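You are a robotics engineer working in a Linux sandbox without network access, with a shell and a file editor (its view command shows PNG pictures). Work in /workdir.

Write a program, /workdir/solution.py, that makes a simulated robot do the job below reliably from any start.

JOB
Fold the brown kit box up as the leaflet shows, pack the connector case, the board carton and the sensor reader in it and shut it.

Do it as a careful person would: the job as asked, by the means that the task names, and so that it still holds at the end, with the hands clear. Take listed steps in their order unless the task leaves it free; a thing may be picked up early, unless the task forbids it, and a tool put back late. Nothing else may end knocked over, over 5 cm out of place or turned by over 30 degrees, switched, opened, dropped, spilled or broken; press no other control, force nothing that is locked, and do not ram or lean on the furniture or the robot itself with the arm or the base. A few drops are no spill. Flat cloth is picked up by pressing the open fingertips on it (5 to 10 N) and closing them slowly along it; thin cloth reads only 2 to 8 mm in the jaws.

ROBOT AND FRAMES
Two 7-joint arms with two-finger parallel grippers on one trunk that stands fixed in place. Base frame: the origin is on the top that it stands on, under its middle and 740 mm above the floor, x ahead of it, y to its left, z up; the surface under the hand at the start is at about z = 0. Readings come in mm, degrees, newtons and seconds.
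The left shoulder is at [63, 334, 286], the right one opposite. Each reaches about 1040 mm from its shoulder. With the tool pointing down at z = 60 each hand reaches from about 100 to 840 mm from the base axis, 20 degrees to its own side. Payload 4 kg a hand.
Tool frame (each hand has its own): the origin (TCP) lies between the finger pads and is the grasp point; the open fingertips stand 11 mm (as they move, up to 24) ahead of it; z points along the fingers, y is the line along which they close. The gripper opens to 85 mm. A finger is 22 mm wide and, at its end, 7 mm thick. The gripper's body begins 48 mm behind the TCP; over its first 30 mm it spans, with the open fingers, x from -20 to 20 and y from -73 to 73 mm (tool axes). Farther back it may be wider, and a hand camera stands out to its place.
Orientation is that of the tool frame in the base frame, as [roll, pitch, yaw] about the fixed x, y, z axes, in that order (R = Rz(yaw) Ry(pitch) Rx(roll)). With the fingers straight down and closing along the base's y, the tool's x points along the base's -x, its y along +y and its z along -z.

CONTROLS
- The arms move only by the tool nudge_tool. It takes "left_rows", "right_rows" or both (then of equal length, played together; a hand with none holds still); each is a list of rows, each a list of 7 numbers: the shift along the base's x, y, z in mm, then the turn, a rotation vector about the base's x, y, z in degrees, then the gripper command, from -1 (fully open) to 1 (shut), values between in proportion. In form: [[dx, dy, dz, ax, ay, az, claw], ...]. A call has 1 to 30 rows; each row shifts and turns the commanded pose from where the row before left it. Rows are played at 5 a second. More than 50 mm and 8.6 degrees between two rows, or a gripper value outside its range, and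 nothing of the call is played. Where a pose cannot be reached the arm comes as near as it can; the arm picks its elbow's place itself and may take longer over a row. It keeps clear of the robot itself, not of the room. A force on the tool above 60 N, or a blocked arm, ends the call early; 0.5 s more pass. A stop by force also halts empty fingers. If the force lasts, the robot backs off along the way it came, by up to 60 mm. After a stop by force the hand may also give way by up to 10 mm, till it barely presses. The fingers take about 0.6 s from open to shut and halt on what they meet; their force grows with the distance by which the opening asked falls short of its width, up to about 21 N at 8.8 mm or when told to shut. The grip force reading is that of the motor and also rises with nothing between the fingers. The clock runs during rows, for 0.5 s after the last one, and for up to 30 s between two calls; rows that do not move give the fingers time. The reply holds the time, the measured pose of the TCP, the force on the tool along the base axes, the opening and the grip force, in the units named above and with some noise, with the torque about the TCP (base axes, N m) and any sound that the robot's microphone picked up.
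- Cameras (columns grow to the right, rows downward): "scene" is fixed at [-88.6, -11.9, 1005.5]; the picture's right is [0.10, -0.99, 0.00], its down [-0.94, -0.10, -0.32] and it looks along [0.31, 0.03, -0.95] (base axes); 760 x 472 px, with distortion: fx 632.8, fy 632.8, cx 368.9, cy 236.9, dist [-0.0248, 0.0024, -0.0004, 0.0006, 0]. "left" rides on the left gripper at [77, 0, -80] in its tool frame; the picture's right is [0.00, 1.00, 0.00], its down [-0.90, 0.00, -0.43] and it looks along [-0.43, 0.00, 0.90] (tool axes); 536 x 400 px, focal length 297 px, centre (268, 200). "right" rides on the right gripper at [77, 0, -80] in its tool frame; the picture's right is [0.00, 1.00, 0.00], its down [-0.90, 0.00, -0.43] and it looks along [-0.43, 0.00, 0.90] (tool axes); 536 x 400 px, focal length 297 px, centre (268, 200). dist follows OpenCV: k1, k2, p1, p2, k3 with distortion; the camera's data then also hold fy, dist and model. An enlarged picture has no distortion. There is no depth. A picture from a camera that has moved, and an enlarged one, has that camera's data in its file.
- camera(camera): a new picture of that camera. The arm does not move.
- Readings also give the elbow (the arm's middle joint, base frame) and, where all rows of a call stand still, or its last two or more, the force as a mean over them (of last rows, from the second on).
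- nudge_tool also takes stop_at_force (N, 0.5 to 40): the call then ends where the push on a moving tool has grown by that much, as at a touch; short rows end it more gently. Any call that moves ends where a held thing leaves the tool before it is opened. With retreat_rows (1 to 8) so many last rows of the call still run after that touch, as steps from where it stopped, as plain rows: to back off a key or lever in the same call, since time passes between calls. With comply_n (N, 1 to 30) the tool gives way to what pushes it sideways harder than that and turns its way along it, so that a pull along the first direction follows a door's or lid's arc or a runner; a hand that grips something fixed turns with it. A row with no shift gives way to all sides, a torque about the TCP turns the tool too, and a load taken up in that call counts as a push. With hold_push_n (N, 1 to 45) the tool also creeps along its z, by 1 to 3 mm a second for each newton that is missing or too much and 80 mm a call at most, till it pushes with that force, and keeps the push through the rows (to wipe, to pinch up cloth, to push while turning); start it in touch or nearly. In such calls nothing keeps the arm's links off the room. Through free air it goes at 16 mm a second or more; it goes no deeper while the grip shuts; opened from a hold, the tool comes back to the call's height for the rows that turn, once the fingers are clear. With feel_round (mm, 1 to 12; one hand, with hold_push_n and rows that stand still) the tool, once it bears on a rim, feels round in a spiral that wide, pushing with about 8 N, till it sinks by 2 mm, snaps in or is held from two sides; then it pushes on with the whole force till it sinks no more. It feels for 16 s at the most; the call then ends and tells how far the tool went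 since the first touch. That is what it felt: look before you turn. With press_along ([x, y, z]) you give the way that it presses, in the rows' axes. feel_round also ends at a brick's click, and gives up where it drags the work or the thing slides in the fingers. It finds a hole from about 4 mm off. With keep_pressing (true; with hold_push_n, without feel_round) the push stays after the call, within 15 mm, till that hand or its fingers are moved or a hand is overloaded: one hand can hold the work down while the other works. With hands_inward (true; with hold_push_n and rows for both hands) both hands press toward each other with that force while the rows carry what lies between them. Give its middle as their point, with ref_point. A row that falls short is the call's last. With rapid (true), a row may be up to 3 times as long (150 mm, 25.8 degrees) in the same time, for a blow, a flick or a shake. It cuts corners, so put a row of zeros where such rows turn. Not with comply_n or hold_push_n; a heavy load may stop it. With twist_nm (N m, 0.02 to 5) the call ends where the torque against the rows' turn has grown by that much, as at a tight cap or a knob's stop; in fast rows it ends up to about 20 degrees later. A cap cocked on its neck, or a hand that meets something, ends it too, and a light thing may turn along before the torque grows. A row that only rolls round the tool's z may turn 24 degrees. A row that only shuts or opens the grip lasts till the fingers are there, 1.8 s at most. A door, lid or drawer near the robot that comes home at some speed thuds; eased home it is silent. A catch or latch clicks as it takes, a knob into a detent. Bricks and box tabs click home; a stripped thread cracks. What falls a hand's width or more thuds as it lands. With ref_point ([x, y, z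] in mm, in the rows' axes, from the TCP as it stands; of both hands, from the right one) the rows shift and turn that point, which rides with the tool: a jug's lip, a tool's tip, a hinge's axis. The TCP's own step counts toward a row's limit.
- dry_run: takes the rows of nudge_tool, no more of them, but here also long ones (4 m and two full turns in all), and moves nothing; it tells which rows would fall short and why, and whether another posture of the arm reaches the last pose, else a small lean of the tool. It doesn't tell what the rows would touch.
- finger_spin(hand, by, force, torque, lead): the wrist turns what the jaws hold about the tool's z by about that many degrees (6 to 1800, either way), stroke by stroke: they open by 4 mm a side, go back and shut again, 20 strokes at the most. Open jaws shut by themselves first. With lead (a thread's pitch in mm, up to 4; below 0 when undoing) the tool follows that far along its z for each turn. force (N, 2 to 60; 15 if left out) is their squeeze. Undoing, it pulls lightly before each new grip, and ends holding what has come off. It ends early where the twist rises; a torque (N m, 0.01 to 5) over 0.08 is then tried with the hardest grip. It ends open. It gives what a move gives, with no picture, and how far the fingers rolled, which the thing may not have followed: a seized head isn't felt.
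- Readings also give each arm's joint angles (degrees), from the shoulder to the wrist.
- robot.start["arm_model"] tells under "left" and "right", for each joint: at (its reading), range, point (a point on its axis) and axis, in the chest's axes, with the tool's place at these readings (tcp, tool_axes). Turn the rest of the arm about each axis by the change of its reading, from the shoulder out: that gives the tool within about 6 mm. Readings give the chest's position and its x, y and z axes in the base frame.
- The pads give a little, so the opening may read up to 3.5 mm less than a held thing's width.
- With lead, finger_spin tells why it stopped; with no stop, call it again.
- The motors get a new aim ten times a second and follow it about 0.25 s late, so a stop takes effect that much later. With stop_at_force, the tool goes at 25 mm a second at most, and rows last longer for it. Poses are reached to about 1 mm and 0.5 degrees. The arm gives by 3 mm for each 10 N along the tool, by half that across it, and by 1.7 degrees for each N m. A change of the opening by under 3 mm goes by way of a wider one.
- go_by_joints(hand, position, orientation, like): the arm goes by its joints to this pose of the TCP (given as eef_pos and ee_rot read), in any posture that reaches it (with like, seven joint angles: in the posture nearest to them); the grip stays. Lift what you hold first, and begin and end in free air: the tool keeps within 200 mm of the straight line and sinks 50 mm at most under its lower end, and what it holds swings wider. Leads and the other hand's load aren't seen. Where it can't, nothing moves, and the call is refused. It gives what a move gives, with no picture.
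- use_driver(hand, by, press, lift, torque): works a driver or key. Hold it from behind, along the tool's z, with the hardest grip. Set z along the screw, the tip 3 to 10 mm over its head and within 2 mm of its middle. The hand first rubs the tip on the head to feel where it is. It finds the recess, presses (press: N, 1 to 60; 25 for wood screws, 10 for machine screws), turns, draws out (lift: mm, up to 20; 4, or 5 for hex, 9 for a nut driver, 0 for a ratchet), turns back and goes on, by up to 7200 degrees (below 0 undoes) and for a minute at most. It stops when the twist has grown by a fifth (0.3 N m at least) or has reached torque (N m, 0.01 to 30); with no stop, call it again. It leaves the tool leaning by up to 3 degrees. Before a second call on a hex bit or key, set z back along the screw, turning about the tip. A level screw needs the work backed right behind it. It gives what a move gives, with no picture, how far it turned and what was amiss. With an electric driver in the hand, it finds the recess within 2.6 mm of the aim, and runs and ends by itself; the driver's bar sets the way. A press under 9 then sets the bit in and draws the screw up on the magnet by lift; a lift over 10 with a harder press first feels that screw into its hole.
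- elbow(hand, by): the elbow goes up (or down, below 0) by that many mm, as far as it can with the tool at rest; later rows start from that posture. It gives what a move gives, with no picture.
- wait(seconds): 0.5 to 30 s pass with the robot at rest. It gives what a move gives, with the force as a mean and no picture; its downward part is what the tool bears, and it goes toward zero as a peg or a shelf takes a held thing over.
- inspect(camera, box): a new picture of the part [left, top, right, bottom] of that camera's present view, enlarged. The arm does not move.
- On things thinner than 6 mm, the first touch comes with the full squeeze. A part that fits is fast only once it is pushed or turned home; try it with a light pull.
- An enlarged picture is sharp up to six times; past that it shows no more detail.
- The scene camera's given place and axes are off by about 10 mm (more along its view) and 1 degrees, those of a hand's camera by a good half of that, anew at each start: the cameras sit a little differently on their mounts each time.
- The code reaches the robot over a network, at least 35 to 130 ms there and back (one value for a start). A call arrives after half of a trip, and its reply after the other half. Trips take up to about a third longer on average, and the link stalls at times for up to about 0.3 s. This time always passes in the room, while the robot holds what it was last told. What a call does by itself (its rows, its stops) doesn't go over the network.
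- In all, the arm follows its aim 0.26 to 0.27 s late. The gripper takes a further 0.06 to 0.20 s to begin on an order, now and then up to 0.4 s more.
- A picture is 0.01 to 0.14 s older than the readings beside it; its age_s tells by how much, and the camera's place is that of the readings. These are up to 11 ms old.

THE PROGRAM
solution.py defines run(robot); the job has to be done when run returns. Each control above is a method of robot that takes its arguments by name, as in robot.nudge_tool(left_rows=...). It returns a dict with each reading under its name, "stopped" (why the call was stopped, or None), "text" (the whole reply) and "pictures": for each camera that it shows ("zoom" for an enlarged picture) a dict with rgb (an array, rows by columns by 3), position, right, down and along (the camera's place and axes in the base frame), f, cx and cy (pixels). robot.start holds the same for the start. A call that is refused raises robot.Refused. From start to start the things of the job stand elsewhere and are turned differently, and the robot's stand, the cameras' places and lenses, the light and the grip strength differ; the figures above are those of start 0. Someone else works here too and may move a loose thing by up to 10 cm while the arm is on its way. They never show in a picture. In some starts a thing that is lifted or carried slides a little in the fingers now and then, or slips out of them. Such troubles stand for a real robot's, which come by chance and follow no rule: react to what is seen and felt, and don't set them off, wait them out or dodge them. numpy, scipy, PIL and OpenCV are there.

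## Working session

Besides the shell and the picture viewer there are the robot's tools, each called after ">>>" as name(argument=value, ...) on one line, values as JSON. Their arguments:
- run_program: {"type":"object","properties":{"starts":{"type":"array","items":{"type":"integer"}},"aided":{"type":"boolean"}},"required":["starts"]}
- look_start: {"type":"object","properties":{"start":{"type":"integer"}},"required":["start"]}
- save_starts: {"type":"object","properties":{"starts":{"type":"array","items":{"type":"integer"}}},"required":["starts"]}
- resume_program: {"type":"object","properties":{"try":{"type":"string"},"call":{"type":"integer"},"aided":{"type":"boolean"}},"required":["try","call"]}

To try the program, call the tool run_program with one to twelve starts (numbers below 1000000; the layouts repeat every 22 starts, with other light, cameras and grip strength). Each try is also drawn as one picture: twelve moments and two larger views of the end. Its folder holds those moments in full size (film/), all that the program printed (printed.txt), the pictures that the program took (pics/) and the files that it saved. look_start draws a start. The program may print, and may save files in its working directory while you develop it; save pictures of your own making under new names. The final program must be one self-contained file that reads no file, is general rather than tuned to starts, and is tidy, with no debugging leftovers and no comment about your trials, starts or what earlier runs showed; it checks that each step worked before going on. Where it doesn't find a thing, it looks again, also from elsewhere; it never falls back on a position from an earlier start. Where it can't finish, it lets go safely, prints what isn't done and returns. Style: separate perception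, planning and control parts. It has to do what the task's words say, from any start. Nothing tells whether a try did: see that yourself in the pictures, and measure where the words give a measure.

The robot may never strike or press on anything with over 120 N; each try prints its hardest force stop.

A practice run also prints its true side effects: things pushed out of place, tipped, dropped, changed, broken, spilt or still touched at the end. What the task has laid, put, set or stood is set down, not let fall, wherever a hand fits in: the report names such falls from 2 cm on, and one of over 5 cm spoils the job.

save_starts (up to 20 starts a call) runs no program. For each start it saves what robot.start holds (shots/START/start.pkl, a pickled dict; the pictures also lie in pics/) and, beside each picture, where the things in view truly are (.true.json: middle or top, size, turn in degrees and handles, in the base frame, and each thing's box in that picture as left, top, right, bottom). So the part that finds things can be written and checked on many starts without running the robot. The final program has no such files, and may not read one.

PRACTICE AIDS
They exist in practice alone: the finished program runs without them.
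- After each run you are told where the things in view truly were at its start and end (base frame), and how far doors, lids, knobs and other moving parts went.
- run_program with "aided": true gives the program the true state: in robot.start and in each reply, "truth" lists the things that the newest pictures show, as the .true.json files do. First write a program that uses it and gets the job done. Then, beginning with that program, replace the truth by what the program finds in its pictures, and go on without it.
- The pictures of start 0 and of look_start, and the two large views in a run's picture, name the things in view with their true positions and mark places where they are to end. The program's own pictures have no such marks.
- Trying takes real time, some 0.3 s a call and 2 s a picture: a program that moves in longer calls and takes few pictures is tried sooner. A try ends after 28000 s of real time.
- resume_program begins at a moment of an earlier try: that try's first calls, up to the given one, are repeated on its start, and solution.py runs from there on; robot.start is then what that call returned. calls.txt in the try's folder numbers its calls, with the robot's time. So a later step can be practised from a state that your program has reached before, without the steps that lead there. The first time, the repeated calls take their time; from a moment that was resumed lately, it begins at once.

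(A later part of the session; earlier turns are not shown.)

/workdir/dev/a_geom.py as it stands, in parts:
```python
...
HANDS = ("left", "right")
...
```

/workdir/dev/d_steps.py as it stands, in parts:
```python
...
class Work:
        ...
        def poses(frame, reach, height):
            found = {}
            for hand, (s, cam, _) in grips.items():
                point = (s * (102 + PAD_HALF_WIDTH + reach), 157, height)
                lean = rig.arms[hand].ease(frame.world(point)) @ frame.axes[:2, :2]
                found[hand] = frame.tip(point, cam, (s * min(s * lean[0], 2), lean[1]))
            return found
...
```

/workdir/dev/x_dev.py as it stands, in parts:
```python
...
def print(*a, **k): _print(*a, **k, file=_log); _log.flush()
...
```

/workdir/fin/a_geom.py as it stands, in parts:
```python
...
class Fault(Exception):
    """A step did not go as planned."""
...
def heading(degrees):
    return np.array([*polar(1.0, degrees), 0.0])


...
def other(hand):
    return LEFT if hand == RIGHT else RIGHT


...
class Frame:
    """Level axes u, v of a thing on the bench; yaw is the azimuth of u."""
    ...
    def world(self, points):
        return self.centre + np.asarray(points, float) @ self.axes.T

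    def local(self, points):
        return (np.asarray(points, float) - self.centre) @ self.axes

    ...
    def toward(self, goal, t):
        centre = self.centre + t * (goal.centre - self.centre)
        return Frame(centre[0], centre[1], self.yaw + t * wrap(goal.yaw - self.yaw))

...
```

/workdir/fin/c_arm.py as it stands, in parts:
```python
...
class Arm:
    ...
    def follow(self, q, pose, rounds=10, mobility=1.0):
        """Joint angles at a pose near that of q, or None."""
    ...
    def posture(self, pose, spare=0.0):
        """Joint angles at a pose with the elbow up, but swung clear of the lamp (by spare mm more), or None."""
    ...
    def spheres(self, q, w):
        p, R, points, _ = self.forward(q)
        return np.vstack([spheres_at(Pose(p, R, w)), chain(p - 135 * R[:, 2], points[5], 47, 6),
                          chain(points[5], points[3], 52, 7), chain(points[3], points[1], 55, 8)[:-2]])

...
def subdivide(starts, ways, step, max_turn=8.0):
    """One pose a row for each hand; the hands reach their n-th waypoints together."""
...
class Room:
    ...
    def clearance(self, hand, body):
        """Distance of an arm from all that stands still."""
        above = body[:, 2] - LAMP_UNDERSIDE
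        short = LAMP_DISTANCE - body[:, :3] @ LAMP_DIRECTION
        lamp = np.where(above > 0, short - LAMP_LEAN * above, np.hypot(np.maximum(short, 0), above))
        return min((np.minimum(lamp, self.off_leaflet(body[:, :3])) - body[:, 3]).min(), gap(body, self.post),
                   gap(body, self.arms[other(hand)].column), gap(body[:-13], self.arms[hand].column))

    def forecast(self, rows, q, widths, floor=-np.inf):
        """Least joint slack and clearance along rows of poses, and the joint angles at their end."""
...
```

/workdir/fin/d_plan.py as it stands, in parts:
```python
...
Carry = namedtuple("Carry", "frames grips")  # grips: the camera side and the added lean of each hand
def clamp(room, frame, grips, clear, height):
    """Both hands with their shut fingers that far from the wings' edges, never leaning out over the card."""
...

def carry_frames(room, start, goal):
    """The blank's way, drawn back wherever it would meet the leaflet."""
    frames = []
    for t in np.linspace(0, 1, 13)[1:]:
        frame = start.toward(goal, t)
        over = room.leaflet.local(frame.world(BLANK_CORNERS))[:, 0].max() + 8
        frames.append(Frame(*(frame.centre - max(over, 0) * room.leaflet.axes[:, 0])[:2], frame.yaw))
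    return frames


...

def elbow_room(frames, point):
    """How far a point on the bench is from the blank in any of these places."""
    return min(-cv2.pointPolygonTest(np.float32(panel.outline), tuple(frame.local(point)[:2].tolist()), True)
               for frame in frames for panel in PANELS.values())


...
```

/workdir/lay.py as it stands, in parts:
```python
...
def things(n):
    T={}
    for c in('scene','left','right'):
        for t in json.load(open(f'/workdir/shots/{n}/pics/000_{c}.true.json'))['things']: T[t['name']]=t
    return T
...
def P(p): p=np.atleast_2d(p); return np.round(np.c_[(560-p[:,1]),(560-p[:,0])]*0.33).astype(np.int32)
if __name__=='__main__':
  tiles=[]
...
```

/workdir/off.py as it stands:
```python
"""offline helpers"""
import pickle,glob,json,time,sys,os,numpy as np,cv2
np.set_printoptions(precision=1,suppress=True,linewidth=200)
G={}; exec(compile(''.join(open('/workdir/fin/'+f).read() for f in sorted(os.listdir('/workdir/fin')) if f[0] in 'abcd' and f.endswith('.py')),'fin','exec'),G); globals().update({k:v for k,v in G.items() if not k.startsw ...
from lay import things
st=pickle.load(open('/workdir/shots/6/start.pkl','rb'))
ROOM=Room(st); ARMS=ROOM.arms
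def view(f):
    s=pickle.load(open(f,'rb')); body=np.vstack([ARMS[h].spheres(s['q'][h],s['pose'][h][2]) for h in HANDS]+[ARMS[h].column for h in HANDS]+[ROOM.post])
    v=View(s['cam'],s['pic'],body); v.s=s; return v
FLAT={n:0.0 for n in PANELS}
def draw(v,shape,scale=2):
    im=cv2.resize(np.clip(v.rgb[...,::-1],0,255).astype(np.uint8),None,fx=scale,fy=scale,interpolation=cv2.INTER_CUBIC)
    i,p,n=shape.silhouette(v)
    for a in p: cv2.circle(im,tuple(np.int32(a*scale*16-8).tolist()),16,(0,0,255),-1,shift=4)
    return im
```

```bash
cd /workdir && cat fin/b_see.py dev/x_dev.py
```

```text
# --------------------------------------------------------------------------
# Perception
# --------------------------------------------------------------------------

BENCH = (-60.0, 400.0, -480.0, 560.0)  # where the things may lie: x from, x to, y from, y to
CARD_TINT = 0.3  # by how much log(red / blue) of card exceeds that of the bench
MOUNT_DOUBT = np.array([5.0, 5.0, 10.0, 0.7, 0.7, 0.7])  # of a camera's place and axes


class View:
    """One picture of a hand's camera, with the robot's body as spheres at that moment."""

    def __init__(self, hand, picture, body):
        self.hand = hand
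        self.rgb = cv2.GaussianBlur(np.asarray(picture["rgb"], np.float32), (0, 0), 0.7) + 2
        self.given = (np.array(picture["position"], float),
                      np.array([picture["right"], picture["down"], picture["along"]], float))
        self.f, self.middle = float(picture["f"]), np.array([picture["cx"], picture["cy"]], float)
        self.size = np.array(self.rgb.shape[1::-1])
        self.mount(np.zeros(6))
        self.body = body[np.linalg.norm(body[:, :3] - self.position, axis=1) > body[:, 3] + 12]

    def balance(self, bench_colour):
        """Scale the colours so that the bench is grey."""
        self.rgb = self.rgb / np.float32(bench_colour)
        self.logs = np.log(self.rgb + 6)

    def mount(self, correction):
        position, axes = self.given
        self.position, self.axes = position + correction[:3] @ axes, turn(correction[3:]) @ axes

    def project(self, points):
        local = (points - self.position) @ self.axes.T
        return self.middle + self.f * local[..., :2] / np.maximum(local[..., 2:], 1.0)

    def rays(self, pixels):
        flat = (pixels - self.middle) / self.f
        return unit(np.concatenate([flat, np.ones_like(flat[..., :1])], axis=-1) @ self.axes)

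    def at_height(self, pixels, z):
        rays = self.rays(pixels)
        return self.position + rays * (z - self.position[2]) / np.minimum(rays[..., 2:], -1e-3)

    def sample(self, image, pixels):
        where = (pixels.reshape(len(pixels), -1, 2) - 0.5).astype(np.float32)
        values = cv2.remap(image, where, None, cv2.INTER_LINEAR, borderMode=cv2.BORDER_REPLICATE)
        return values.reshape(pixels.shape[:-1] + image.shape[2:])

    def shows(self, points, border=4):
        """Which points lie in the picture and not behind the robot."""
        pixels = self.project(points)
        inside = ((pixels > border) & (pixels < self.size - border)).all(axis=1)
        offsets = points[inside] - self.position
        distance = np.linalg.norm(offsets, axis=1, keepdims=True)
        centres = self.body[:, :3] - self.position
        along = offsets / distance @ centres.T
        hidden = (along > 0) & (along < distance) & ((centres ** 2).sum(axis=1) - along ** 2 < self.body[:, 3] ** 2)
        inside[inside] = ~hidden.any(axis=1)
        return inside

    def from_above(self, image, grid):
        """The image at a grid of points, and where it tells anything."""
        return self.sample(image, self.project(grid)), self.shows(grid.reshape(-1, 3)).reshape(grid.shape[:2])


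def bench_grid(step, z):
    x, y = np.meshgrid(np.arange(*BENCH[:2], step), np.arange(*BENCH[2:], step), indexing="ij")
    return np.dstack([x, y, np.full_like(x, z)])


def bench_colour(views):
    """The colour, with blue at 1, of what covers most of the bench's middle and is less red than card."""
    grid = bench_grid(10.0, 0.0)[12:-3, 15:-14]
    colours = np.vstack([colour[shown] for colour, shown in (view.from_above(view.rgb, grid) for view in views)])
    colours = colours / colours[:, 2:]
    low, high = np.percentile(colours[:, 0], [25, 45])
    return np.median(colours[(colours[:, 0] >= low) & (colours[:, 0] <= high)], axis=0)


def redness(rgb):
    """0 for the bench, 1 for card."""
    return np.log(rgb[..., 0] / rgb[..., 2]) / CARD_TINT


class Prism:
    """A convex outline with a height: its bounding planes, and points along its edges with their direction."""

    def __init__(self, outline, height, spacing):
        corners = np.array([(u, v, 0.0) for u, v in outline])
        self.height = height
        points, directions, planes = [], [], [(0, 0, -1, 0), (0, 0, 1, height)]
        for a, b in zip(corners, np.roll(corners, -1, axis=0)):
            count = int(np.linalg.norm(b - a) / spacing)
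            points += list(np.linspace(a, b, 2 * count + 1)[1::2])
            directions += [unit(b - a)] * count
            normal = np.cross(unit(b - a), UP)
            normal *= np.sign(normal @ (a - corners.mean(axis=0)))
            planes.append((*normal, normal @ a))
        self.planes = np.array(planes, float)
        self.points = np.vstack([points, points + height * UP])
        self.directions = np.vstack([directions, directions])

    def hit(self, placement, origin, rays):
        """How far along each ray it is met; infinite where it is not."""
        R, t = placement
        room = self.planes[:, 3] - self.planes[:, :3] @ ((origin - t) @ R)
        rate = rays @ R @ self.planes[:, :3].T
        at = room / np.where(np.abs(rate) < 1e-9, 1e-9, rate)
        enter, leave = np.where(rate < 0, at, -np.inf).max(axis=1), np.where(rate >= 0, at, np.inf).min(axis=1)
        return np.where((enter < leave) & (leave > 0), enter, np.inf)


PRISMS = {name: Prism(panel.outline, CARD, 5.0) for name, panel in PANELS.items()}
EDGE_PANEL = np.concatenate([np.full(len(prism.points), k) for k, prism in enumerate(PRISMS.values())])


class Shape:
    """The box in one state: the points along its edges and what a ray meets of it."""

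    def __init__(self, frame, angles):
        self.placed = placements(frame, angles)
        parts = [(prism, *self.placed[name]) for name, prism in PRISMS.items()]
        self.points = np.vstack([prism.points @ R.T + t for prism, R, t in parts])
        self.directions = np.vstack([prism.directions @ R.T for prism, R, _ in parts])

    def depth(self, view, pixels):
        rays = view.rays(pixels)
        return np.min([prism.hit(self.placed[name], view.position, rays) for name, prism in PRISMS.items()], axis=0)

    def silhouette(self, view):
        """Indices, pixels and outward normals of the edge points that stand out against the bench."""
        index = np.flatnonzero(view.shows(self.points))
        pixels = view.project(self.points[index])
        normals = unit((view.project(self.points[index] + self.directions[index]) - pixels)[:, ::-1] * [1, -1] + 1e-9)
        free = [np.isinf(self.depth(view, pixels + 0.05 * sign * normals)) for sign in (1, -1)]
        normals[free[1]] *= -1
        keep = free[0] != free[1]
        for distance in (2.5, 5.0):
            keep &= np.isinf(self.depth(view, pixels + distance * normals))
        return index[keep], pixels[keep], normals[keep]


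def profiles(view, image, pixels, normals, reach):
    """The image along each normal in half pixels, averaged across it, and those offsets."""
    offsets = np.arange(-reach, reach + 0.25, 0.5)
    lines = pixels[:, None] + offsets[:, None] * normals[:, None]
    across = normals[:, None, ::-1] * [1, -1]
    return np.mean([view.sample(image, lines + k * across) for k in (-1.5, 0, 1.5)], axis=0), offsets


def card_edges(view, pixels, normals, reach):
    """How far along each normal the card gives way to the bench, and whether it does so clearly."""
    colour, offsets = profiles(view, view.rgb, pixels, normals, reach + 3)
    brown, red = colour[..., 0] - colour[..., 2], redness(colour)
    drop = brown[:, 4:-8] - brown[:, 8:-4]
    step = (red[:, :-12] > 0.55) & (red[:, 12:] < 0.45)
    offsets = offsets[6:-6]
    score = np.where(step, drop, 0) * np.exp(-(offsets / (1.5 * reach)) ** 2)
    rows, k = np.arange(len(pixels)), score[:, 1:-1].argmax(axis=1) + 1
    before, peak, after = drop[rows, k - 1], drop[rows, k], drop[rows, k + 1]
    fine = np.clip(0.5 * (after - before) / np.maximum(2 * peak - before - after, 1e-3), -1, 1)
    return offsets[k] + 0.5 * fine, score[rows, k] > 0


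def search_box(views, angles):
    """The place where the box's plan covers the most card and the least bench."""
    step, half = 4.0, 62
    grid = bench_grid(step, CARD)
    votes, counts = np.zeros(grid.shape[:2]), np.zeros(grid.shape[:2])
    for view in views:
        colour, shown = view.from_above(view.rgb, grid)
        votes += shown * np.clip(4 * redness(colour) - 2, -1, 1)
        counts += shown
    card = (votes / np.maximum(counts, 1)).astype(np.float32)
    best = -np.inf, None
    for yaw in range(-180, 180, 3):
        plan = np.zeros((2 * half + 1, 2 * half + 1), np.float32)
        for name, (R, t) in placements(Frame(0, 0, yaw), angles).items():
            corners = np.array([(u, v, CREASE_Z) for u, v in PANELS[name].outline]) @ R.T + t
            cv2.fillConvexPoly(plan, np.int32((corners[:, 1::-1] / step + half) * 16), 1.0, shift=4)
        score = cv2.filter2D(card, -1, plan, borderType=cv2.BORDER_CONSTANT)
        i, j = np.unravel_index(score.argmax(), score.shape)
        if score[i, j] > best[0]:
            best = score[i, j], Frame(*grid[i, j, :2], yaw)
    return best[1]


Fit = namedtuple("Fit", "frame angles support")  # support: the share of the silhouette that was found where it should be


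def fit_box(views, mounts, frame, angles, doubts, reaches, calibrate=False):
    """Move the box, its panels (by their doubts) and, if asked, the cameras till the silhouettes lie on card edges."""
    names = list(doubts)
    start = np.r_[frame.centre[:2], frame.yaw, [angles[name] for name in names]]
    prior, spread = start, np.r_[30.0, 30.0, 10.0, [doubts[name] for name in names]]
    if calibrate:
        start, prior = np.r_[start, mounts[LEFT], mounts[RIGHT]], np.r_[prior, np.zeros(12)]
        spread = np.r_[spread, MOUNT_DOUBT, MOUNT_DOUBT]

    def state(x):
        if calibrate:
            mounts.update({LEFT: x[-12:-6].copy(), RIGHT: x[-6:].copy()})
        for view in views:
            view.mount(mounts[view.hand])
        return Frame(*x[:3]), {**angles, **dict(zip(names, x[3:]))}

    def misses(x, matches):
        points = Shape(*state(x)).points
        return np.concatenate([((view.project(points[index]) - found) * normals).sum(axis=1)
                               for view, index, found, normals in matches])

    def cost(x, matches, scale):
        miss = misses(x, matches)
        return np.r_[0.5 * np.sign(miss) * scale * np.sqrt(np.log1p((miss / scale) ** 2)), (x - prior) / spread]

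    x = start
    for reach in reaches:
        shape, matches, total = Shape(*state(x)), [], 0
        for view in views:
            index, pixels, normals = shape.silhouette(view)
            if len(index):
                offsets, clear = card_edges(view, pixels, normals, reach)
                matches.append((view, index[clear], (pixels + offsets[:, None] * normals)[clear], normals[clear]))
                total += len(index)
        if sum(len(match[1]) for match in matches) < 20:
            return Fit(frame, angles, 0.0)
        x = least_squares(cost, x, x_scale=spread, max_nfev=6, args=(matches, max(0.6, reach / 5))).x
    support = (np.abs(misses(x, matches)) < 2).sum() / total
    return Fit(*state(x), float(support))


def rectangle(width, length):
    return mirrored([(width / 2, -length / 2), (width / 2, length / 2)])


ITEM_PRISMS = {name: Prism(rectangle(*size), ITEM_HEIGHT, 4.0) for name, size in ITEMS.items()}
ITEM_HUES = {"connector case": (2, 0, 0.4), "board carton": (1, 0, 0.3), "sensor reader": (0, 1, 0.55)}  # channel, over, by


def item_marks(views, name, floor):
    """Places on the bench that show the item's own colour, those that show most of it first."""
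    channel, over, by = ITEM_HUES[name]
    marks = []
    for view in views:
        excess = view.logs[..., channel] - view.logs[..., over]
        mask = (excess > by) & (view.logs[..., channel] > view.logs[..., 3 - channel - over] + 0.05)
        _, _, stats, centres = cv2.connectedComponentsWithStats(mask.astype(np.uint8))
        places = view.at_height(centres[1:] + 0.5, floor + ITEM_HEIGHT)
        areas = stats[1:, 4] * (np.linalg.norm(places - view.position, axis=1) / view.f) ** 2
        for place, area, shown in zip(places, areas, view.shows(places, 0)):
            if shown and 8 < area < 4000 and BENCH[0] < place[0] < BENCH[1] and BENCH[2] < place[1] < BENCH[3]:
                marks.append((place, area))
    groups = []
    while marks:
        first = max(marks, key=lambda mark: mark[1])[0]
        near = [mark for mark in marks if np.linalg.norm(mark[0] - first) < 50]
        marks = [mark for mark in marks if np.linalg.norm(mark[0] - first) >= 50]
        groups.append((np.average([place for place, _ in near], 0, [area for _, area in near]), sum(a for _, a in near)))
    return [place for place, _ in sorted(groups, key=lambda group: -group[1])]


def item_contrast(views, name, placement, shifts):
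    """For each shift of the item, the mean contrast along those of its edges that would be seen."""
    prism, (R, t) = ITEM_PRISMS[name], placement
    points, directions = prism.points @ R.T + t, prism.directions @ R.T
    total, weight = np.zeros(len(shifts)), 0.3 * len(points)
    for view in views:
        pixels = view.project(points)
        normals = unit((view.project(points + directions) - pixels)[:, ::-1] * [1, -1] + 1e-9)
        free = [np.isinf(prism.hit(placement, view.position, view.rays(pixels + k * normals))) for k in (0.05, -0.05)]
        weights = np.where(free[0] != free[1], 1.0, 0.5 * (prism.points[:, 2] > 0)) * view.shows(points)
        used = weights > 0
        if used.any():
            pixels = view.project(points[used] + shifts[:, None])
            across = view.sample(view.logs, pixels + 1.2 * normals[used]) - view.sample(view.logs, pixels - 1.2 * normals[used])
            total += np.tanh(np.abs(across).sum(axis=2) / 0.6) @ weights[used]
            weight += weights.sum()
    return total / weight


def fit_item(views, name, near, floor, reach=27.0):
    """The item's frame, with v along its length, and how clear its edges are."""
    best = -np.inf, Frame(near[0], near[1], 0.0)
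    for reach, step, yaws in ((reach, 1.5, np.arange(-90, 90, 4.0)), (2.0, 0.5, np.arange(-3, 3.5, 1.0))):
        steps = np.arange(-reach, reach + 0.1, step)
        shifts, around = np.array([(x, y, 0.0) for x in steps for y in steps]), best[1]
        for yaw in around.yaw + yaws:
            score = item_contrast(views, name, (Frame(0, 0, yaw).axes, around.centre + floor * UP), shifts)
            if score.max() > best[0]:
                best = score.max(), Frame(*(around.centre + shifts[score.argmax()])[:2], yaw)
    return best[::-1]


def find_item(views, name, floor=0.0):
    """The item's frame, or None."""
    for mark in item_marks(views, name, floor)[:3]:
        frame, contrast = fit_item([view for view in views if view.shows(mark[None], 12)[0]], name, mark, floor)
        if contrast > 0.3:
            return frame
    return None


LEAFLET_LEAN, LEAFLET_HALF_WIDTH = 35.0, 210.0


def find_leaflet(views):
    """The frame of the leaflet's foot: the nearest long straight edge beyond the things; u points away from the robot."""
    depth, along = np.meshgrid(np.arange(355.0, 450.0), np.arange(-420.0, 480.0, 6.0), indexing="ij")
    found = []
    for yaw in np.arange(-16, 16.5, 1.0):
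        grid = Frame(0, 0, yaw).world(np.dstack([depth, along, np.ones_like(depth)]))
        edges, counts = np.zeros(depth.shape), np.zeros(depth.shape)
        for view in views:
            logs, shown = view.sample(view.logs, view.project(grid)), view.shows(grid[30])
            step = np.abs(cv2.blur(logs[4:] - logs[:-4], (3, 1))).sum(axis=2)
            edges[2:-2] += np.tanh(step / 0.25) * shown
            counts += shown
        edges = np.where(counts > 0, edges / np.maximum(counts, 1), 0.35)
        score = cv2.blur(edges, (int(LEAFLET_HALF_WIDTH / 3), 1), borderType=cv2.BORDER_CONSTANT)
        i, j = np.unravel_index(score.argmax(), score.shape)
        found.append((score[i, j], Frame(*grid[i, j, :2], yaw)))
    return max(found, key=lambda entry: entry[0])[::-1]

# ---- dev only ----
import os, sys, time, pickle
np.set_printoptions(precision=1, suppress=True, linewidth=200)
_log = open('log.txt', 'w') if '/runs/' in os.getcwd() else sys.stdout
_print = print
def print(*a, **k): _print(*a, **k, file=_log); _log.flush()
T0 = time.time(); REAL = '/runs/' in os.getcwd(); START = int(os.getcwd().split('start')[-1].split('_')[0]) % 22 if REAL else int(sys.argv[1])
VERBOSE = False; HIDE = set()
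I = lambda a: ' '.join('%d' % round(x) for x in a)
class DevRig(Rig):
    def __init__(s, robot):
        super().__init__(robot); s.truth = {}; s.n = 0; s.note(robot.start); s.tag = ''; s.quiet = 4 if REAL else 12
        for h in HANDS:
            if s.force(h)[2] > 15: s.aim[h] = raised(s.aim[h], -s.force(h)[2] / 2.55)
            if s.aim[h].w < 3: s.aim[h] = s.aim[h]._replace(w=0.0)
    def arm_model(s, hand):
        m = s.robot.start.get('arm_model') or pickle.load(open('/workdir/shots/6/start.pkl', 'rb'))['arm_model']
        return m[hand]
    def note(s, r):
        for t in r.get('truth', []) or []: s.truth[t['name'].replace('brown kit box ', '')] = dict(t, n=s.n)
    def call(s, name, **k):
        r = super().call(name, **k); s.n += 1; s.note(r)
        known = ('time', 'left_', 'right_', 'chest', 'stops so far', 'right joints', 'left joints', 'hardest')
        extra = [l for l in r['text'].split('\n') if l and not l.startswith(known)]
        if extra and name not in ('inspect', 'camera'): print('  #%d' % s.n, [e[:170].split('; the commanded')[0] for e in extra])
        return r
    def play(s, rows, **o):
        f = s.forecast(rows)
        if f.clearance < s.quiet or f.slack < 4:
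            print('  !%s #%d clear %.0f slack %.0f' % (s.tag, s.n + 1, f.clearance, f.slack), *([] if f.q is None else ['| %s %s' % (h[0], I(f.q[h])) for h in rows]), s.why(rows))
        if (f.clearance < -8 or f.slack < -3) and '/runs/' in os.getcwd(): raise Fault('forecast')
        super().play(rows, **o)
    def swing(s, h, pose, q):
        t = s.reply['time']; super().swing(h, pose, q)
        d = np.abs(s.joints()[h] - q).max()
        if d > 5 or not REAL or VERBOSE: print('  swing', s.tag, h[0], I(pose.p), '|', I(q), '| dq %.0f dt %.1f' % (d, s.reply['time'] - t))
    def why(s, rows):
        q = s.joints(); B = {h: s.arms[h].spheres(q[h], s.aim[h].w) for h in HANDS}; worst = (1e9,)
        def g(n, a, b, i):
            d = np.linalg.norm(a[:, None, :3] - b[None, :, :3], axis=2) - a[:, 3:] - b[:, 3]; k = np.unravel_index(d.argmin(), d.shape)
            return (round(d.min()), n, 'row%d' % i, int(k[0]), int(k[1]))
        for i in range(len(next(iter(rows.values())))):
            for h, P in rows.items():
                q[h] = s.arms[h].follow(q[h], P[i])
                if q[h] is None: return 'noik %s row%d' % (h, i)
                B[h] = s.arms[h].spheres(q[h], P[i].w)
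                worst = min(worst, g(h + '-post', B[h], s.room.post, i), g(h + '-col', B[h][:-13], s.arms[h].column, i), g(h + '-ocol', B[h], s.arms[other(h)].column, i), (round(s.room.clearance(B[h])) + .5, h + '-leaf/lamp', 'row%d' % i))
            worst = min(worst, g('l-r', B['left'], B['right'], i))
        return ' '.join(map(str, worst[1:]))
    def pic(s, cam, box=None):
        r = s.call('camera', camera=cam) if box is None else s.call('inspect', camera=cam, box=[int(b) for b in box])
        p = next(iter(r['pictures'].values()), None)
        if REAL: pickle.dump(dict(pic=p, cam=cam, tag=s.tag, n=s.n, q=s.joints(), pose={h: tuple(s.measured(h)) for h in HANDS}, truth=r.get('truth')), open('shot%03d.pkl' % s.n, 'wb'))
        return p
    def frame(s, mirror):
        b = s.truth['brown kit box']; c = np.array(b['centre'], float); a = b['yaw'] + 90
        if 'lid' in s.truth and 'back wall' in s.truth and s.truth['back wall']['n'] == s.n:
            d = np.array(s.truth['back wall']['pivot']) - c
            if d @ heading(a) < 0: a += 180
        return Frame(c, a, mirror)
    def angles(s):
        b = s.truth['brown kit box']
        return ' '.join('%s=%d%s' % (''.join(w[0] for w in n.split()), round(t['now']), '' if t['n'] == s.n else '?') for n, t in sorted(s.truth.items()) if 'now' in t and abs(t['now']) > 2 and t['n'] == s.n and ''.join(w[0] for w in n.split()) not in HIDE) + ' | %s y%d t%d' % (I(b['centre']), b['yaw'], b['tilt'])
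    def show(s, tag, *hands, f=None):
        if '/runs/' not in os.getcwd(): return
        B = np.eye(3) if f is None else f.axes
        print(tag, '#%d t=%.0f' % (s.n, s.reply['time']), *['%s e%s F%s w%.0f' % (h[0], (s.measured(h).p - s.aim[h].p) @ B, s.force(h) @ B, s.reply[h + '_width']) for h in hands], s.angles())
    def leaf(s):
        import json
        t = [t for t in json.load(open('/workdir/shots/%d/pics/000_scene.true.json' % START))['things'] if t['name'] == 'box leaflet'][0]; away = heading(t['yaw'] + 90)
        s.room.leaflet = (np.array([*t['centre'][:2], 0.]) - 96.5 * away, away)
```

```bash
cd /workdir && python3 lay.py
```

```text
0 [152. -25.] -60.0  | conn [272 316] y-127 | boar [183 201] y22 | sens [ 236 -201] y-159 []
1 [ 78. 160.] -125.0  | conn [178 377] y160 | boar [300 427] y-144 | sens [ 112 -118] y-5 ['hub hood']
2 [158.  11.] -115.0  | conn [323 147] y-168 | boar [228 163] y104 | sens [ 160 -264] y66 []
3 [154. -48.] -60.0  | conn [257 265] y-138 | boar [351 198] y164 | sens [ 328 -178] y67 []
4 [ 69. 165.] -115.0  | conn [184 381] y-169 | boar [291 377] y-137 | sens [ 80 -81] y139 ['hub hood']
5 [169. -64.] -92.0  | conn [ 64 165] y88 | boar [285  93] y-120 | sens [ 311 -263] y-24 []
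6 [146.  22.] -80.0  | conn [  3 176] y-16 | boar [238 309] y127 | sens [ 267 -304] y-68 ['hub hood']
7 [167.  18.] -2.0  | conn [320 218] y-154 | boar [239 339] y129 | sens [ 242 -243] y148 []
8 [168.  41.] -86.0  | conn [187 213] y-55 | boar [329 258] y63 | sens [ 242 -207] y-148 ['hub hood']
9 [147.  15.] -106.0  | conn [ 65 210] y-24 | boar [283 220] y156 | sens [  23 -122] y32 []
10 [148.  14.] -83.0  | conn [132 195] y86 | boar [269 181] y-150 | sens [ 180 -172] y-5 []
11 [159. 128.] -115.0  | conn [187 338] y137 | boar [334 268] y-94 | sens [ 163 -170] y-83 ['hub hood']
12 [131.   4.] -83.0  | conn [276 326] y-15 | boar [158 235] y-81 | sens [ 177 -177] y169 ['hub hood']
13 [138.  -8.] -108.0  | conn [306  97] y104 | boar [308 235] y-98 | sens [ 199 -285] y-37 []
14 [124.  28.] -92.0  | conn [286 216] y-98 | boar [139 225] y130 | sens [ 204 -179] y123 []
15 [168. -56.] -78.0  | conn [160 123] y104 | boar [306 220] y128 | sens [ 304 -218] y88 []
16 [ 94. 139.] -90.0  | conn [192 318] y-4 | boar [242 431] y134 | sens [ 191 -109] y135 ['hub hood']
17 [176.  -1.] -98.0  | conn [243 218] y-1 | boar [123 188] y168 | sens [  52 -188] y93 []
18 [146. 130.] -116.0  | conn [254 303] y160 | boar [348 370] y163 | sens [286 -95] y136 []
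19 [140. -18.] -93.0  | conn [161 313] y82 | boar [168 188] y-129 | sens [ 245 -329] y17 []
20 [147.  22.] -103.0  | conn [313 151] y88 | boar [247 246] y127 | sens [ 178 -184] y16 []
21 [151.  26.] -108.0  | conn [208 262] y-3 | boar [322 240] y1 | sens [ 128 -153] y111 ['hub hood']
{'name': 'connector case', 'centre': [208.0, 262.0, 9.0], 'size': [32.0, 70.0, 17.0], 'yaw': -3.0, 'tilt': 0, 'foot_top_z': [0.0, 17.0]} {'name': 'board carton', 'centre': [322.0, 240.0, 9.0], 'size': [48.0, 62.0, 17.0], 'yaw': 1.0, 'tilt': 0, 'foot_top_z': [0.0, 17.0], 'box': [522, 0, 536, 22]} {'name': 'sensor reader', 'centre': [128.0, -153.0, 9.0], 'size': [28.0, 66.0, 17.0], 'yaw': 111.0, 'tilt': 0, 'foot_top_z': [0.0, 17.0]} {'name': 'box leaflet', 'centre': [481.0, -58.0, 133.0], 'size': [420.0, 193.0, 265.0], 'yaw': -90.0, 'tilt': 0, 'foot_top_z': [0.0, 265.0], 'box': [0, 61, 536, 400]}
```

View /workdir/v/a.png

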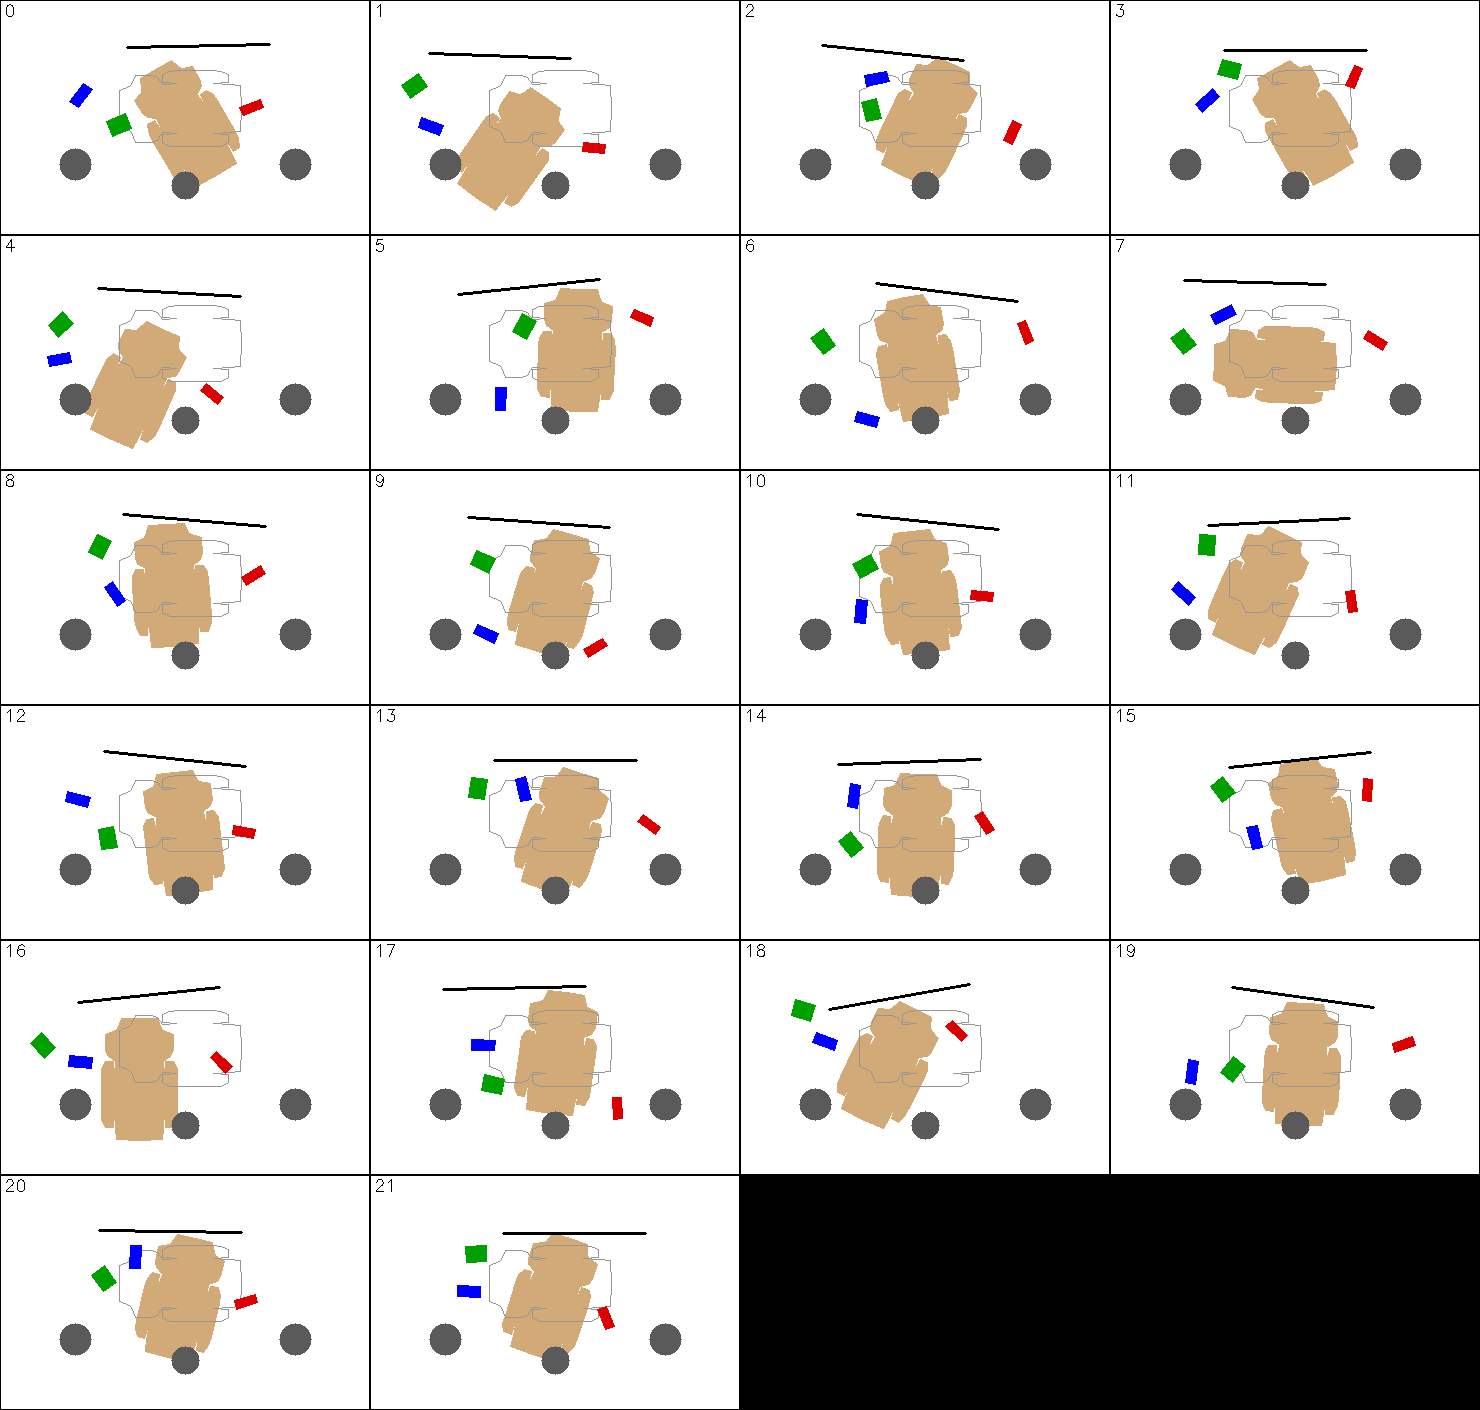

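```bash
cd /workdir && cat > t5.py <<'EOF'
from off import *
FOLD=Frame(232,-30,0)
def fr(t): return Frame(*t['centre'][:2],t['yaw'])
def why(room,rows,q,widths):
    q=dict(q); B={h:room.arms[h].spheres(q[h],widths[h]) for h in HANDS}; worst=(1e9,); ws=(1e9,)
    def g(n,a,b,i):
        d=np.linalg.norm(a[:,None,:3]-b[None,:,:3],axis=2)-a[:,3:]-b[:,3]; k=np.unravel_index(d.argmin(),d.shape)
        return (round(d.min()),n,'row%d'%i,int(k[0]),int(k[1]))
    for i in range(len(next(iter(rows.values())))):
        for h,P in rows.items():
            a=room.arms[h]; q[h]=a.follow(q[h],P[i])
            if q[h] is None: return 'noik %s row%d'%(h,i)
            B[h]=a.spheres(q[h],P[i].w); s=np.minimum(q[h]-a.limits[:,0],a.limits[:,1]-q[h]); ws=min(ws,(round(s.min()),h,'j%d'%(s.argmin()+1),'row%d'%i))
            worst=min(worst,g(h+'-post',B[h],room.post,i),g(h+'-col',B[h][:-13],a.column,i),g(h+'-ocol',B[h],room.arms[other(h)].column,i),(round(room.clearance(h,B[h]))+.5,h+'-leaf/lamp','row%d'%i))
        worst=min(worst,g('l-r',B['left'],B['right'],i))
    return worst,ws
if __name__=='__main__':
  print(things(1)['hub hood'])
  for n in map(int,sys.argv[1:]):
    T=things(n); t=T['box leaflet']; ROOM.leaflet=Frame(*(np.array(t['centre'])-96.5*heading(t['yaw']+90))[:2],t['yaw']+90)
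    b=fr(T['brown kit box']); frames=carry_frames(ROOM,b,FOLD)
    for left,right in itertools.product((0,180),(0,180)):
        grips={LEFT:(left,0),RIGHT:(right,0)}
        first=clamp(ROOM,b,grips,8,50); q={h:ARMS[h].posture(first[h]) for h in HANDS}
        if any(a is None for a in q.values()): print(n,left,right,'noq',q); continue
        way=[clamp(ROOM,b,grips,8,0)]+[clamp(ROOM,f,grips,0,0) for f in frames]
        rows=subdivide(first,{h:[p[h] for p in way] for h in HANDS},39.)
        print(n,left,right,first[LEFT].p,why(ROOM,rows,q,dict.fromkeys(HANDS,0.)))
EOF
python3 t5.py 1 4 11 16 18; python3 -c "
from off import *
print(ARMS['left'].limits)"
```

```text
{'name': 'hub hood', 'centre': [245.0, 825.0, 40.0], 'size': [276.0, 94.0, 81.0], 'yaw': -90.0, 'tilt': 0, 'foot_top_z': [0.0, 81.0]}
1 0 0 [279.4 167.4  74.2] ((-0.5, 'right-leaf/lamp', 'row21'), (-98, 'right', 'j7', 'row25'))
1 0 180 [279.4 167.4  74.2] ((1, 'left-post', 'row25', 30, 22), (-4, 'left', 'j4', 'row18'))
1 180 0 [279.4 167.4  74.2] ((-0.5, 'right-leaf/lamp', 'row21'), (-98, 'right', 'j7', 'row25'))
1 180 180 [279.4 167.4  74.2] ((2, 'left-post', 'row25', 30, 22), (-26, 'left', 'j7', 'row25'))
4 0 0 [268.1 205.9  74.8] ((2, 'left-post', 'row25', 30, 22), (-100, 'right', 'j7', 'row25'))
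4 0 180 [268.1 205.9  74.8] ((2, 'left-post', 'row25', 30, 22), (-6, 'left', 'j4', 'row17'))
4 180 0 [268.1 205.9  74.8] ((2, 'left-post', 'row25', 30, 22), (-100, 'right', 'j7', 'row25'))
4 180 180 [268.1 205.9  74.8] ((2, 'left-post', 'row25', 30, 22), (-26, 'left', 'j7', 'row25'))
11 0 0 [355.4 170.6  74. ] ((-1.5, 'right-leaf/lamp', 'row19'), (-2, 'left', 'j4', 'row18'))
11 0 180 [355.4 170.6  74. ] ((2.5, 'right-leaf/lamp', 'row19'), (-2, 'left', 'j4', 'row18'))
11 180 0 [355.4 170.6  74. ] ((-1.5, 'right-leaf/lamp', 'row19'), (-28, 'left', 'j7', 'row25'))
11 180 180 [355.4 170.6  74. ] ((2.5, 'right-leaf/lamp', 'row19'), (-28, 'left', 'j7', 'row25'))
16 0 0 [259.3 258.6  75.7] ((10.5, 'right-leaf/lamp', 'row15'), (-7, 'left', 'j4', 'row10'))
16 0 180 [259.3 258.6  75.7] ((10, 'l-r', 'row9', 3, 3), (-7, 'left', 'j4', 'row10'))
16 180 0 [259.3 258.6  75.7] ((10.5, 'right-leaf/lamp', 'row15'), (-29, 'left', 'j7', 'row18'))
16 180 180 [259.3 258.6  75.7] ((11, 'left-post', 'row18', 30, 22), (-29, 'left', 'j7', 'row18'))
18 0 0 [343.1 169.2  74. ] ((-4.5, 'right-leaf/lamp', 'row21'), (-4, 'left', 'j4', 'row17'))
18 0 180 [343.1 169.2  74. ] ((0.5, 'right-leaf/lamp', 'row21'), (-4, 'left', 'j4', 'row17'))
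18 180 0 [343.1 169.2  74. ] ((-4.5, 'right-leaf/lamp', 'row21'), (-27, 'left', 'j7', 'row25'))
18 180 180 [343.1 169.2  74. ] ((0.5, 'right-leaf/lamp', 'row21'), (-27, 'left', 'j7', 'row25'))
[[-175.  175.]
 [-126.  126.]
 [-175.  175.]
 [   2.  145.]
 [-175.  175.]
 [-117.  117.]
 [-175.  175.]]
```

```bash
cd /workdir && python3 - <<'EOF'
s=open('fin/d_plan.py').read()
old=s[s.index('def carry_frames'):s.index('def elbow_room')]
new='''def carry_frames(room, start, goal, lead):
    """The blank's way, shifted lead times as fast as it is turned, and drawn back wherever it would meet the leaflet."""
    frames = []
    for t in np.linspace(0, 1, 17)[1:]:
        frame = Frame(*start.toward(goal, min(1.0, lead * t)).centre[:2], start.toward(goal, t ** np.sqrt(lead)).yaw)
        over = room.leaflet.local(frame.world(BLANK_CORNERS))[:, 0].max() + 8
        frames.append(Frame(*(frame.centre - max(over, 0) * room.leaflet.axes[:, 0])[:2], frame.yaw))
    return frames


def plan_carry(room, start, goal):
    """How to slide the blank between both hands."""
    best = -3.0, None
    for extra, lead, left, right in itertools.product((0, 12, -12), (1.0, 1.6, 2.4), (0, 180), (0, 180)):
        frames, grips = carry_frames(room, start, goal, lead), {LEFT: (left, 0), RIGHT: (right, extra)}
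        first = clamp(room, start, grips, 8, 50)
        q = {hand: room.arms[hand].posture(first[hand]) for hand in HANDS}
        if any(angles is None for angles in q.values()):
            continue
        way = [clamp(room, start, grips, 8, 0)] + [clamp(room, frame, grips, 0, 0) for frame in frames]
        rows = subdivide(first, {hand: [poses[hand] for poses in way] for hand in HANDS}, 39.0)
        slack, clearance, _ = room.forecast(rows, q, dict.fromkeys(HANDS, 0.0), best[0] / 3)
        if min(3 * slack, clearance) > best[0]:
            best = min(3 * slack, clearance), Carry(frames, grips)
            print(extra,lead,left,right,'%.0f %.0f'%(slack,clearance))
        if best[0] > 9:
            break
    if best[1] is None:
        raise Fault("no way to slide the blank")
    return best[1]


'''
open('fin/d_plan.py','w').write(s.replace(old,new))
EOF
cat > t6.py <<'EOF'
from off import *
FOLD=Frame(232,-30,0)
def fr(t): return Frame(*t['centre'][:2],t['yaw'])
for n in map(int,sys.argv[1:]):
    T=things(n); t=T['box leaflet']; ROOM.leaflet=Frame(*(np.array(t['centre'])-96.5*heading(t['yaw']+90))[:2],t['yaw']+90)
    t0=time.time()
    try: c=plan_carry(ROOM,fr(T['brown kit box']),FOLD); print('==',n,c.frames[-1].centre,'%.0fs'%(time.time()-t0))
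    except Fault: print('==',n,'NO')
EOF
python3 t6.py $(seq 0 21) | paste -sd' ' | sed 's/s /s\n/g'
```

```text
0 1.0 0 0 3 27 == 0 [232. -30.   0.] 3s
== 1 NO 0 1.0 0 180 3 0 == 2 [232. -30.   0.] 4s
0 1.0 0 0 4 16 == 3 [232. -30.   0.] 0s
0 2.4 0 180 8 -2 12 1.6 0 0 5 -2 12 1.6 0 180 3 -2 12 1.6 180 180 3 -1 == 4 [232. -30.   0.] 4s
0 1.0 0 0 5 5 0 1.0 0 180 5 6 == 5 [232. -30.   0.] 3s
0 1.0 0 0 0 6 == 6 [232. -30.   0.] 4s
0 1.0 0 0 4 15 == 7 [232. -30.   0.] 0s
0 1.0 0 0 1 9 == 8 [232. -30.   0.] 4s
0 1.0 0 0 2 -1 0 1.0 0 180 2 2 == 9 [232. -30.   0.] 4s
0 1.0 0 0 1 11 == 10 [232. -30.   0.] 4s
0 1.6 0 0 5 -1 12 1.6 0 0 7 -1 12 1.6 0 180 4 -0 == 11 [232. -30.   0.] 4s
0 1.0 0 0 1 7 == 12 [232. -30.   0.] 4s
0 1.0 0 0 3 -1 0 1.0 0 180 3 2 == 13 [232. -30.   0.] 4s
0 1.0 0 0 0 -2 0 1.0 0 180 0 3 == 14 [232. -30.   0.] 4s
0 1.0 0 180 5 1 -12 1.0 0 0 5 2 -12 1.0 0 180 5 3 == 15 [232. -30.   0.] 4s
0 1.6 0 0 4 -1 0 1.6 0 180 4 -0 0 2.4 0 180 4 1 == 16 [232. -30.   0.] 4s
0 1.0 0 0 3 7 0 1.0 0 180 3 7 == 17 [232. -30.   0.] 4s
0 1.6 0 0 2 -3 12 1.6 0 0 4 -2 12 1.6 0 180 4 -0 == 18 [232. -30.   0.] 4s
0 1.0 0 0 4 -2 0 1.0 0 180 3 2 == 19 [232. -30.   0.] 4s
0 1.0 0 180 1 0 == 20 [232. -30.   0.] 4s
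0 1.0 0 0 0 -1 0 1.0 0 180 0 -0 12 1.6 0 180 3 -0 == 21 [232. -30.   0.] 4s
```

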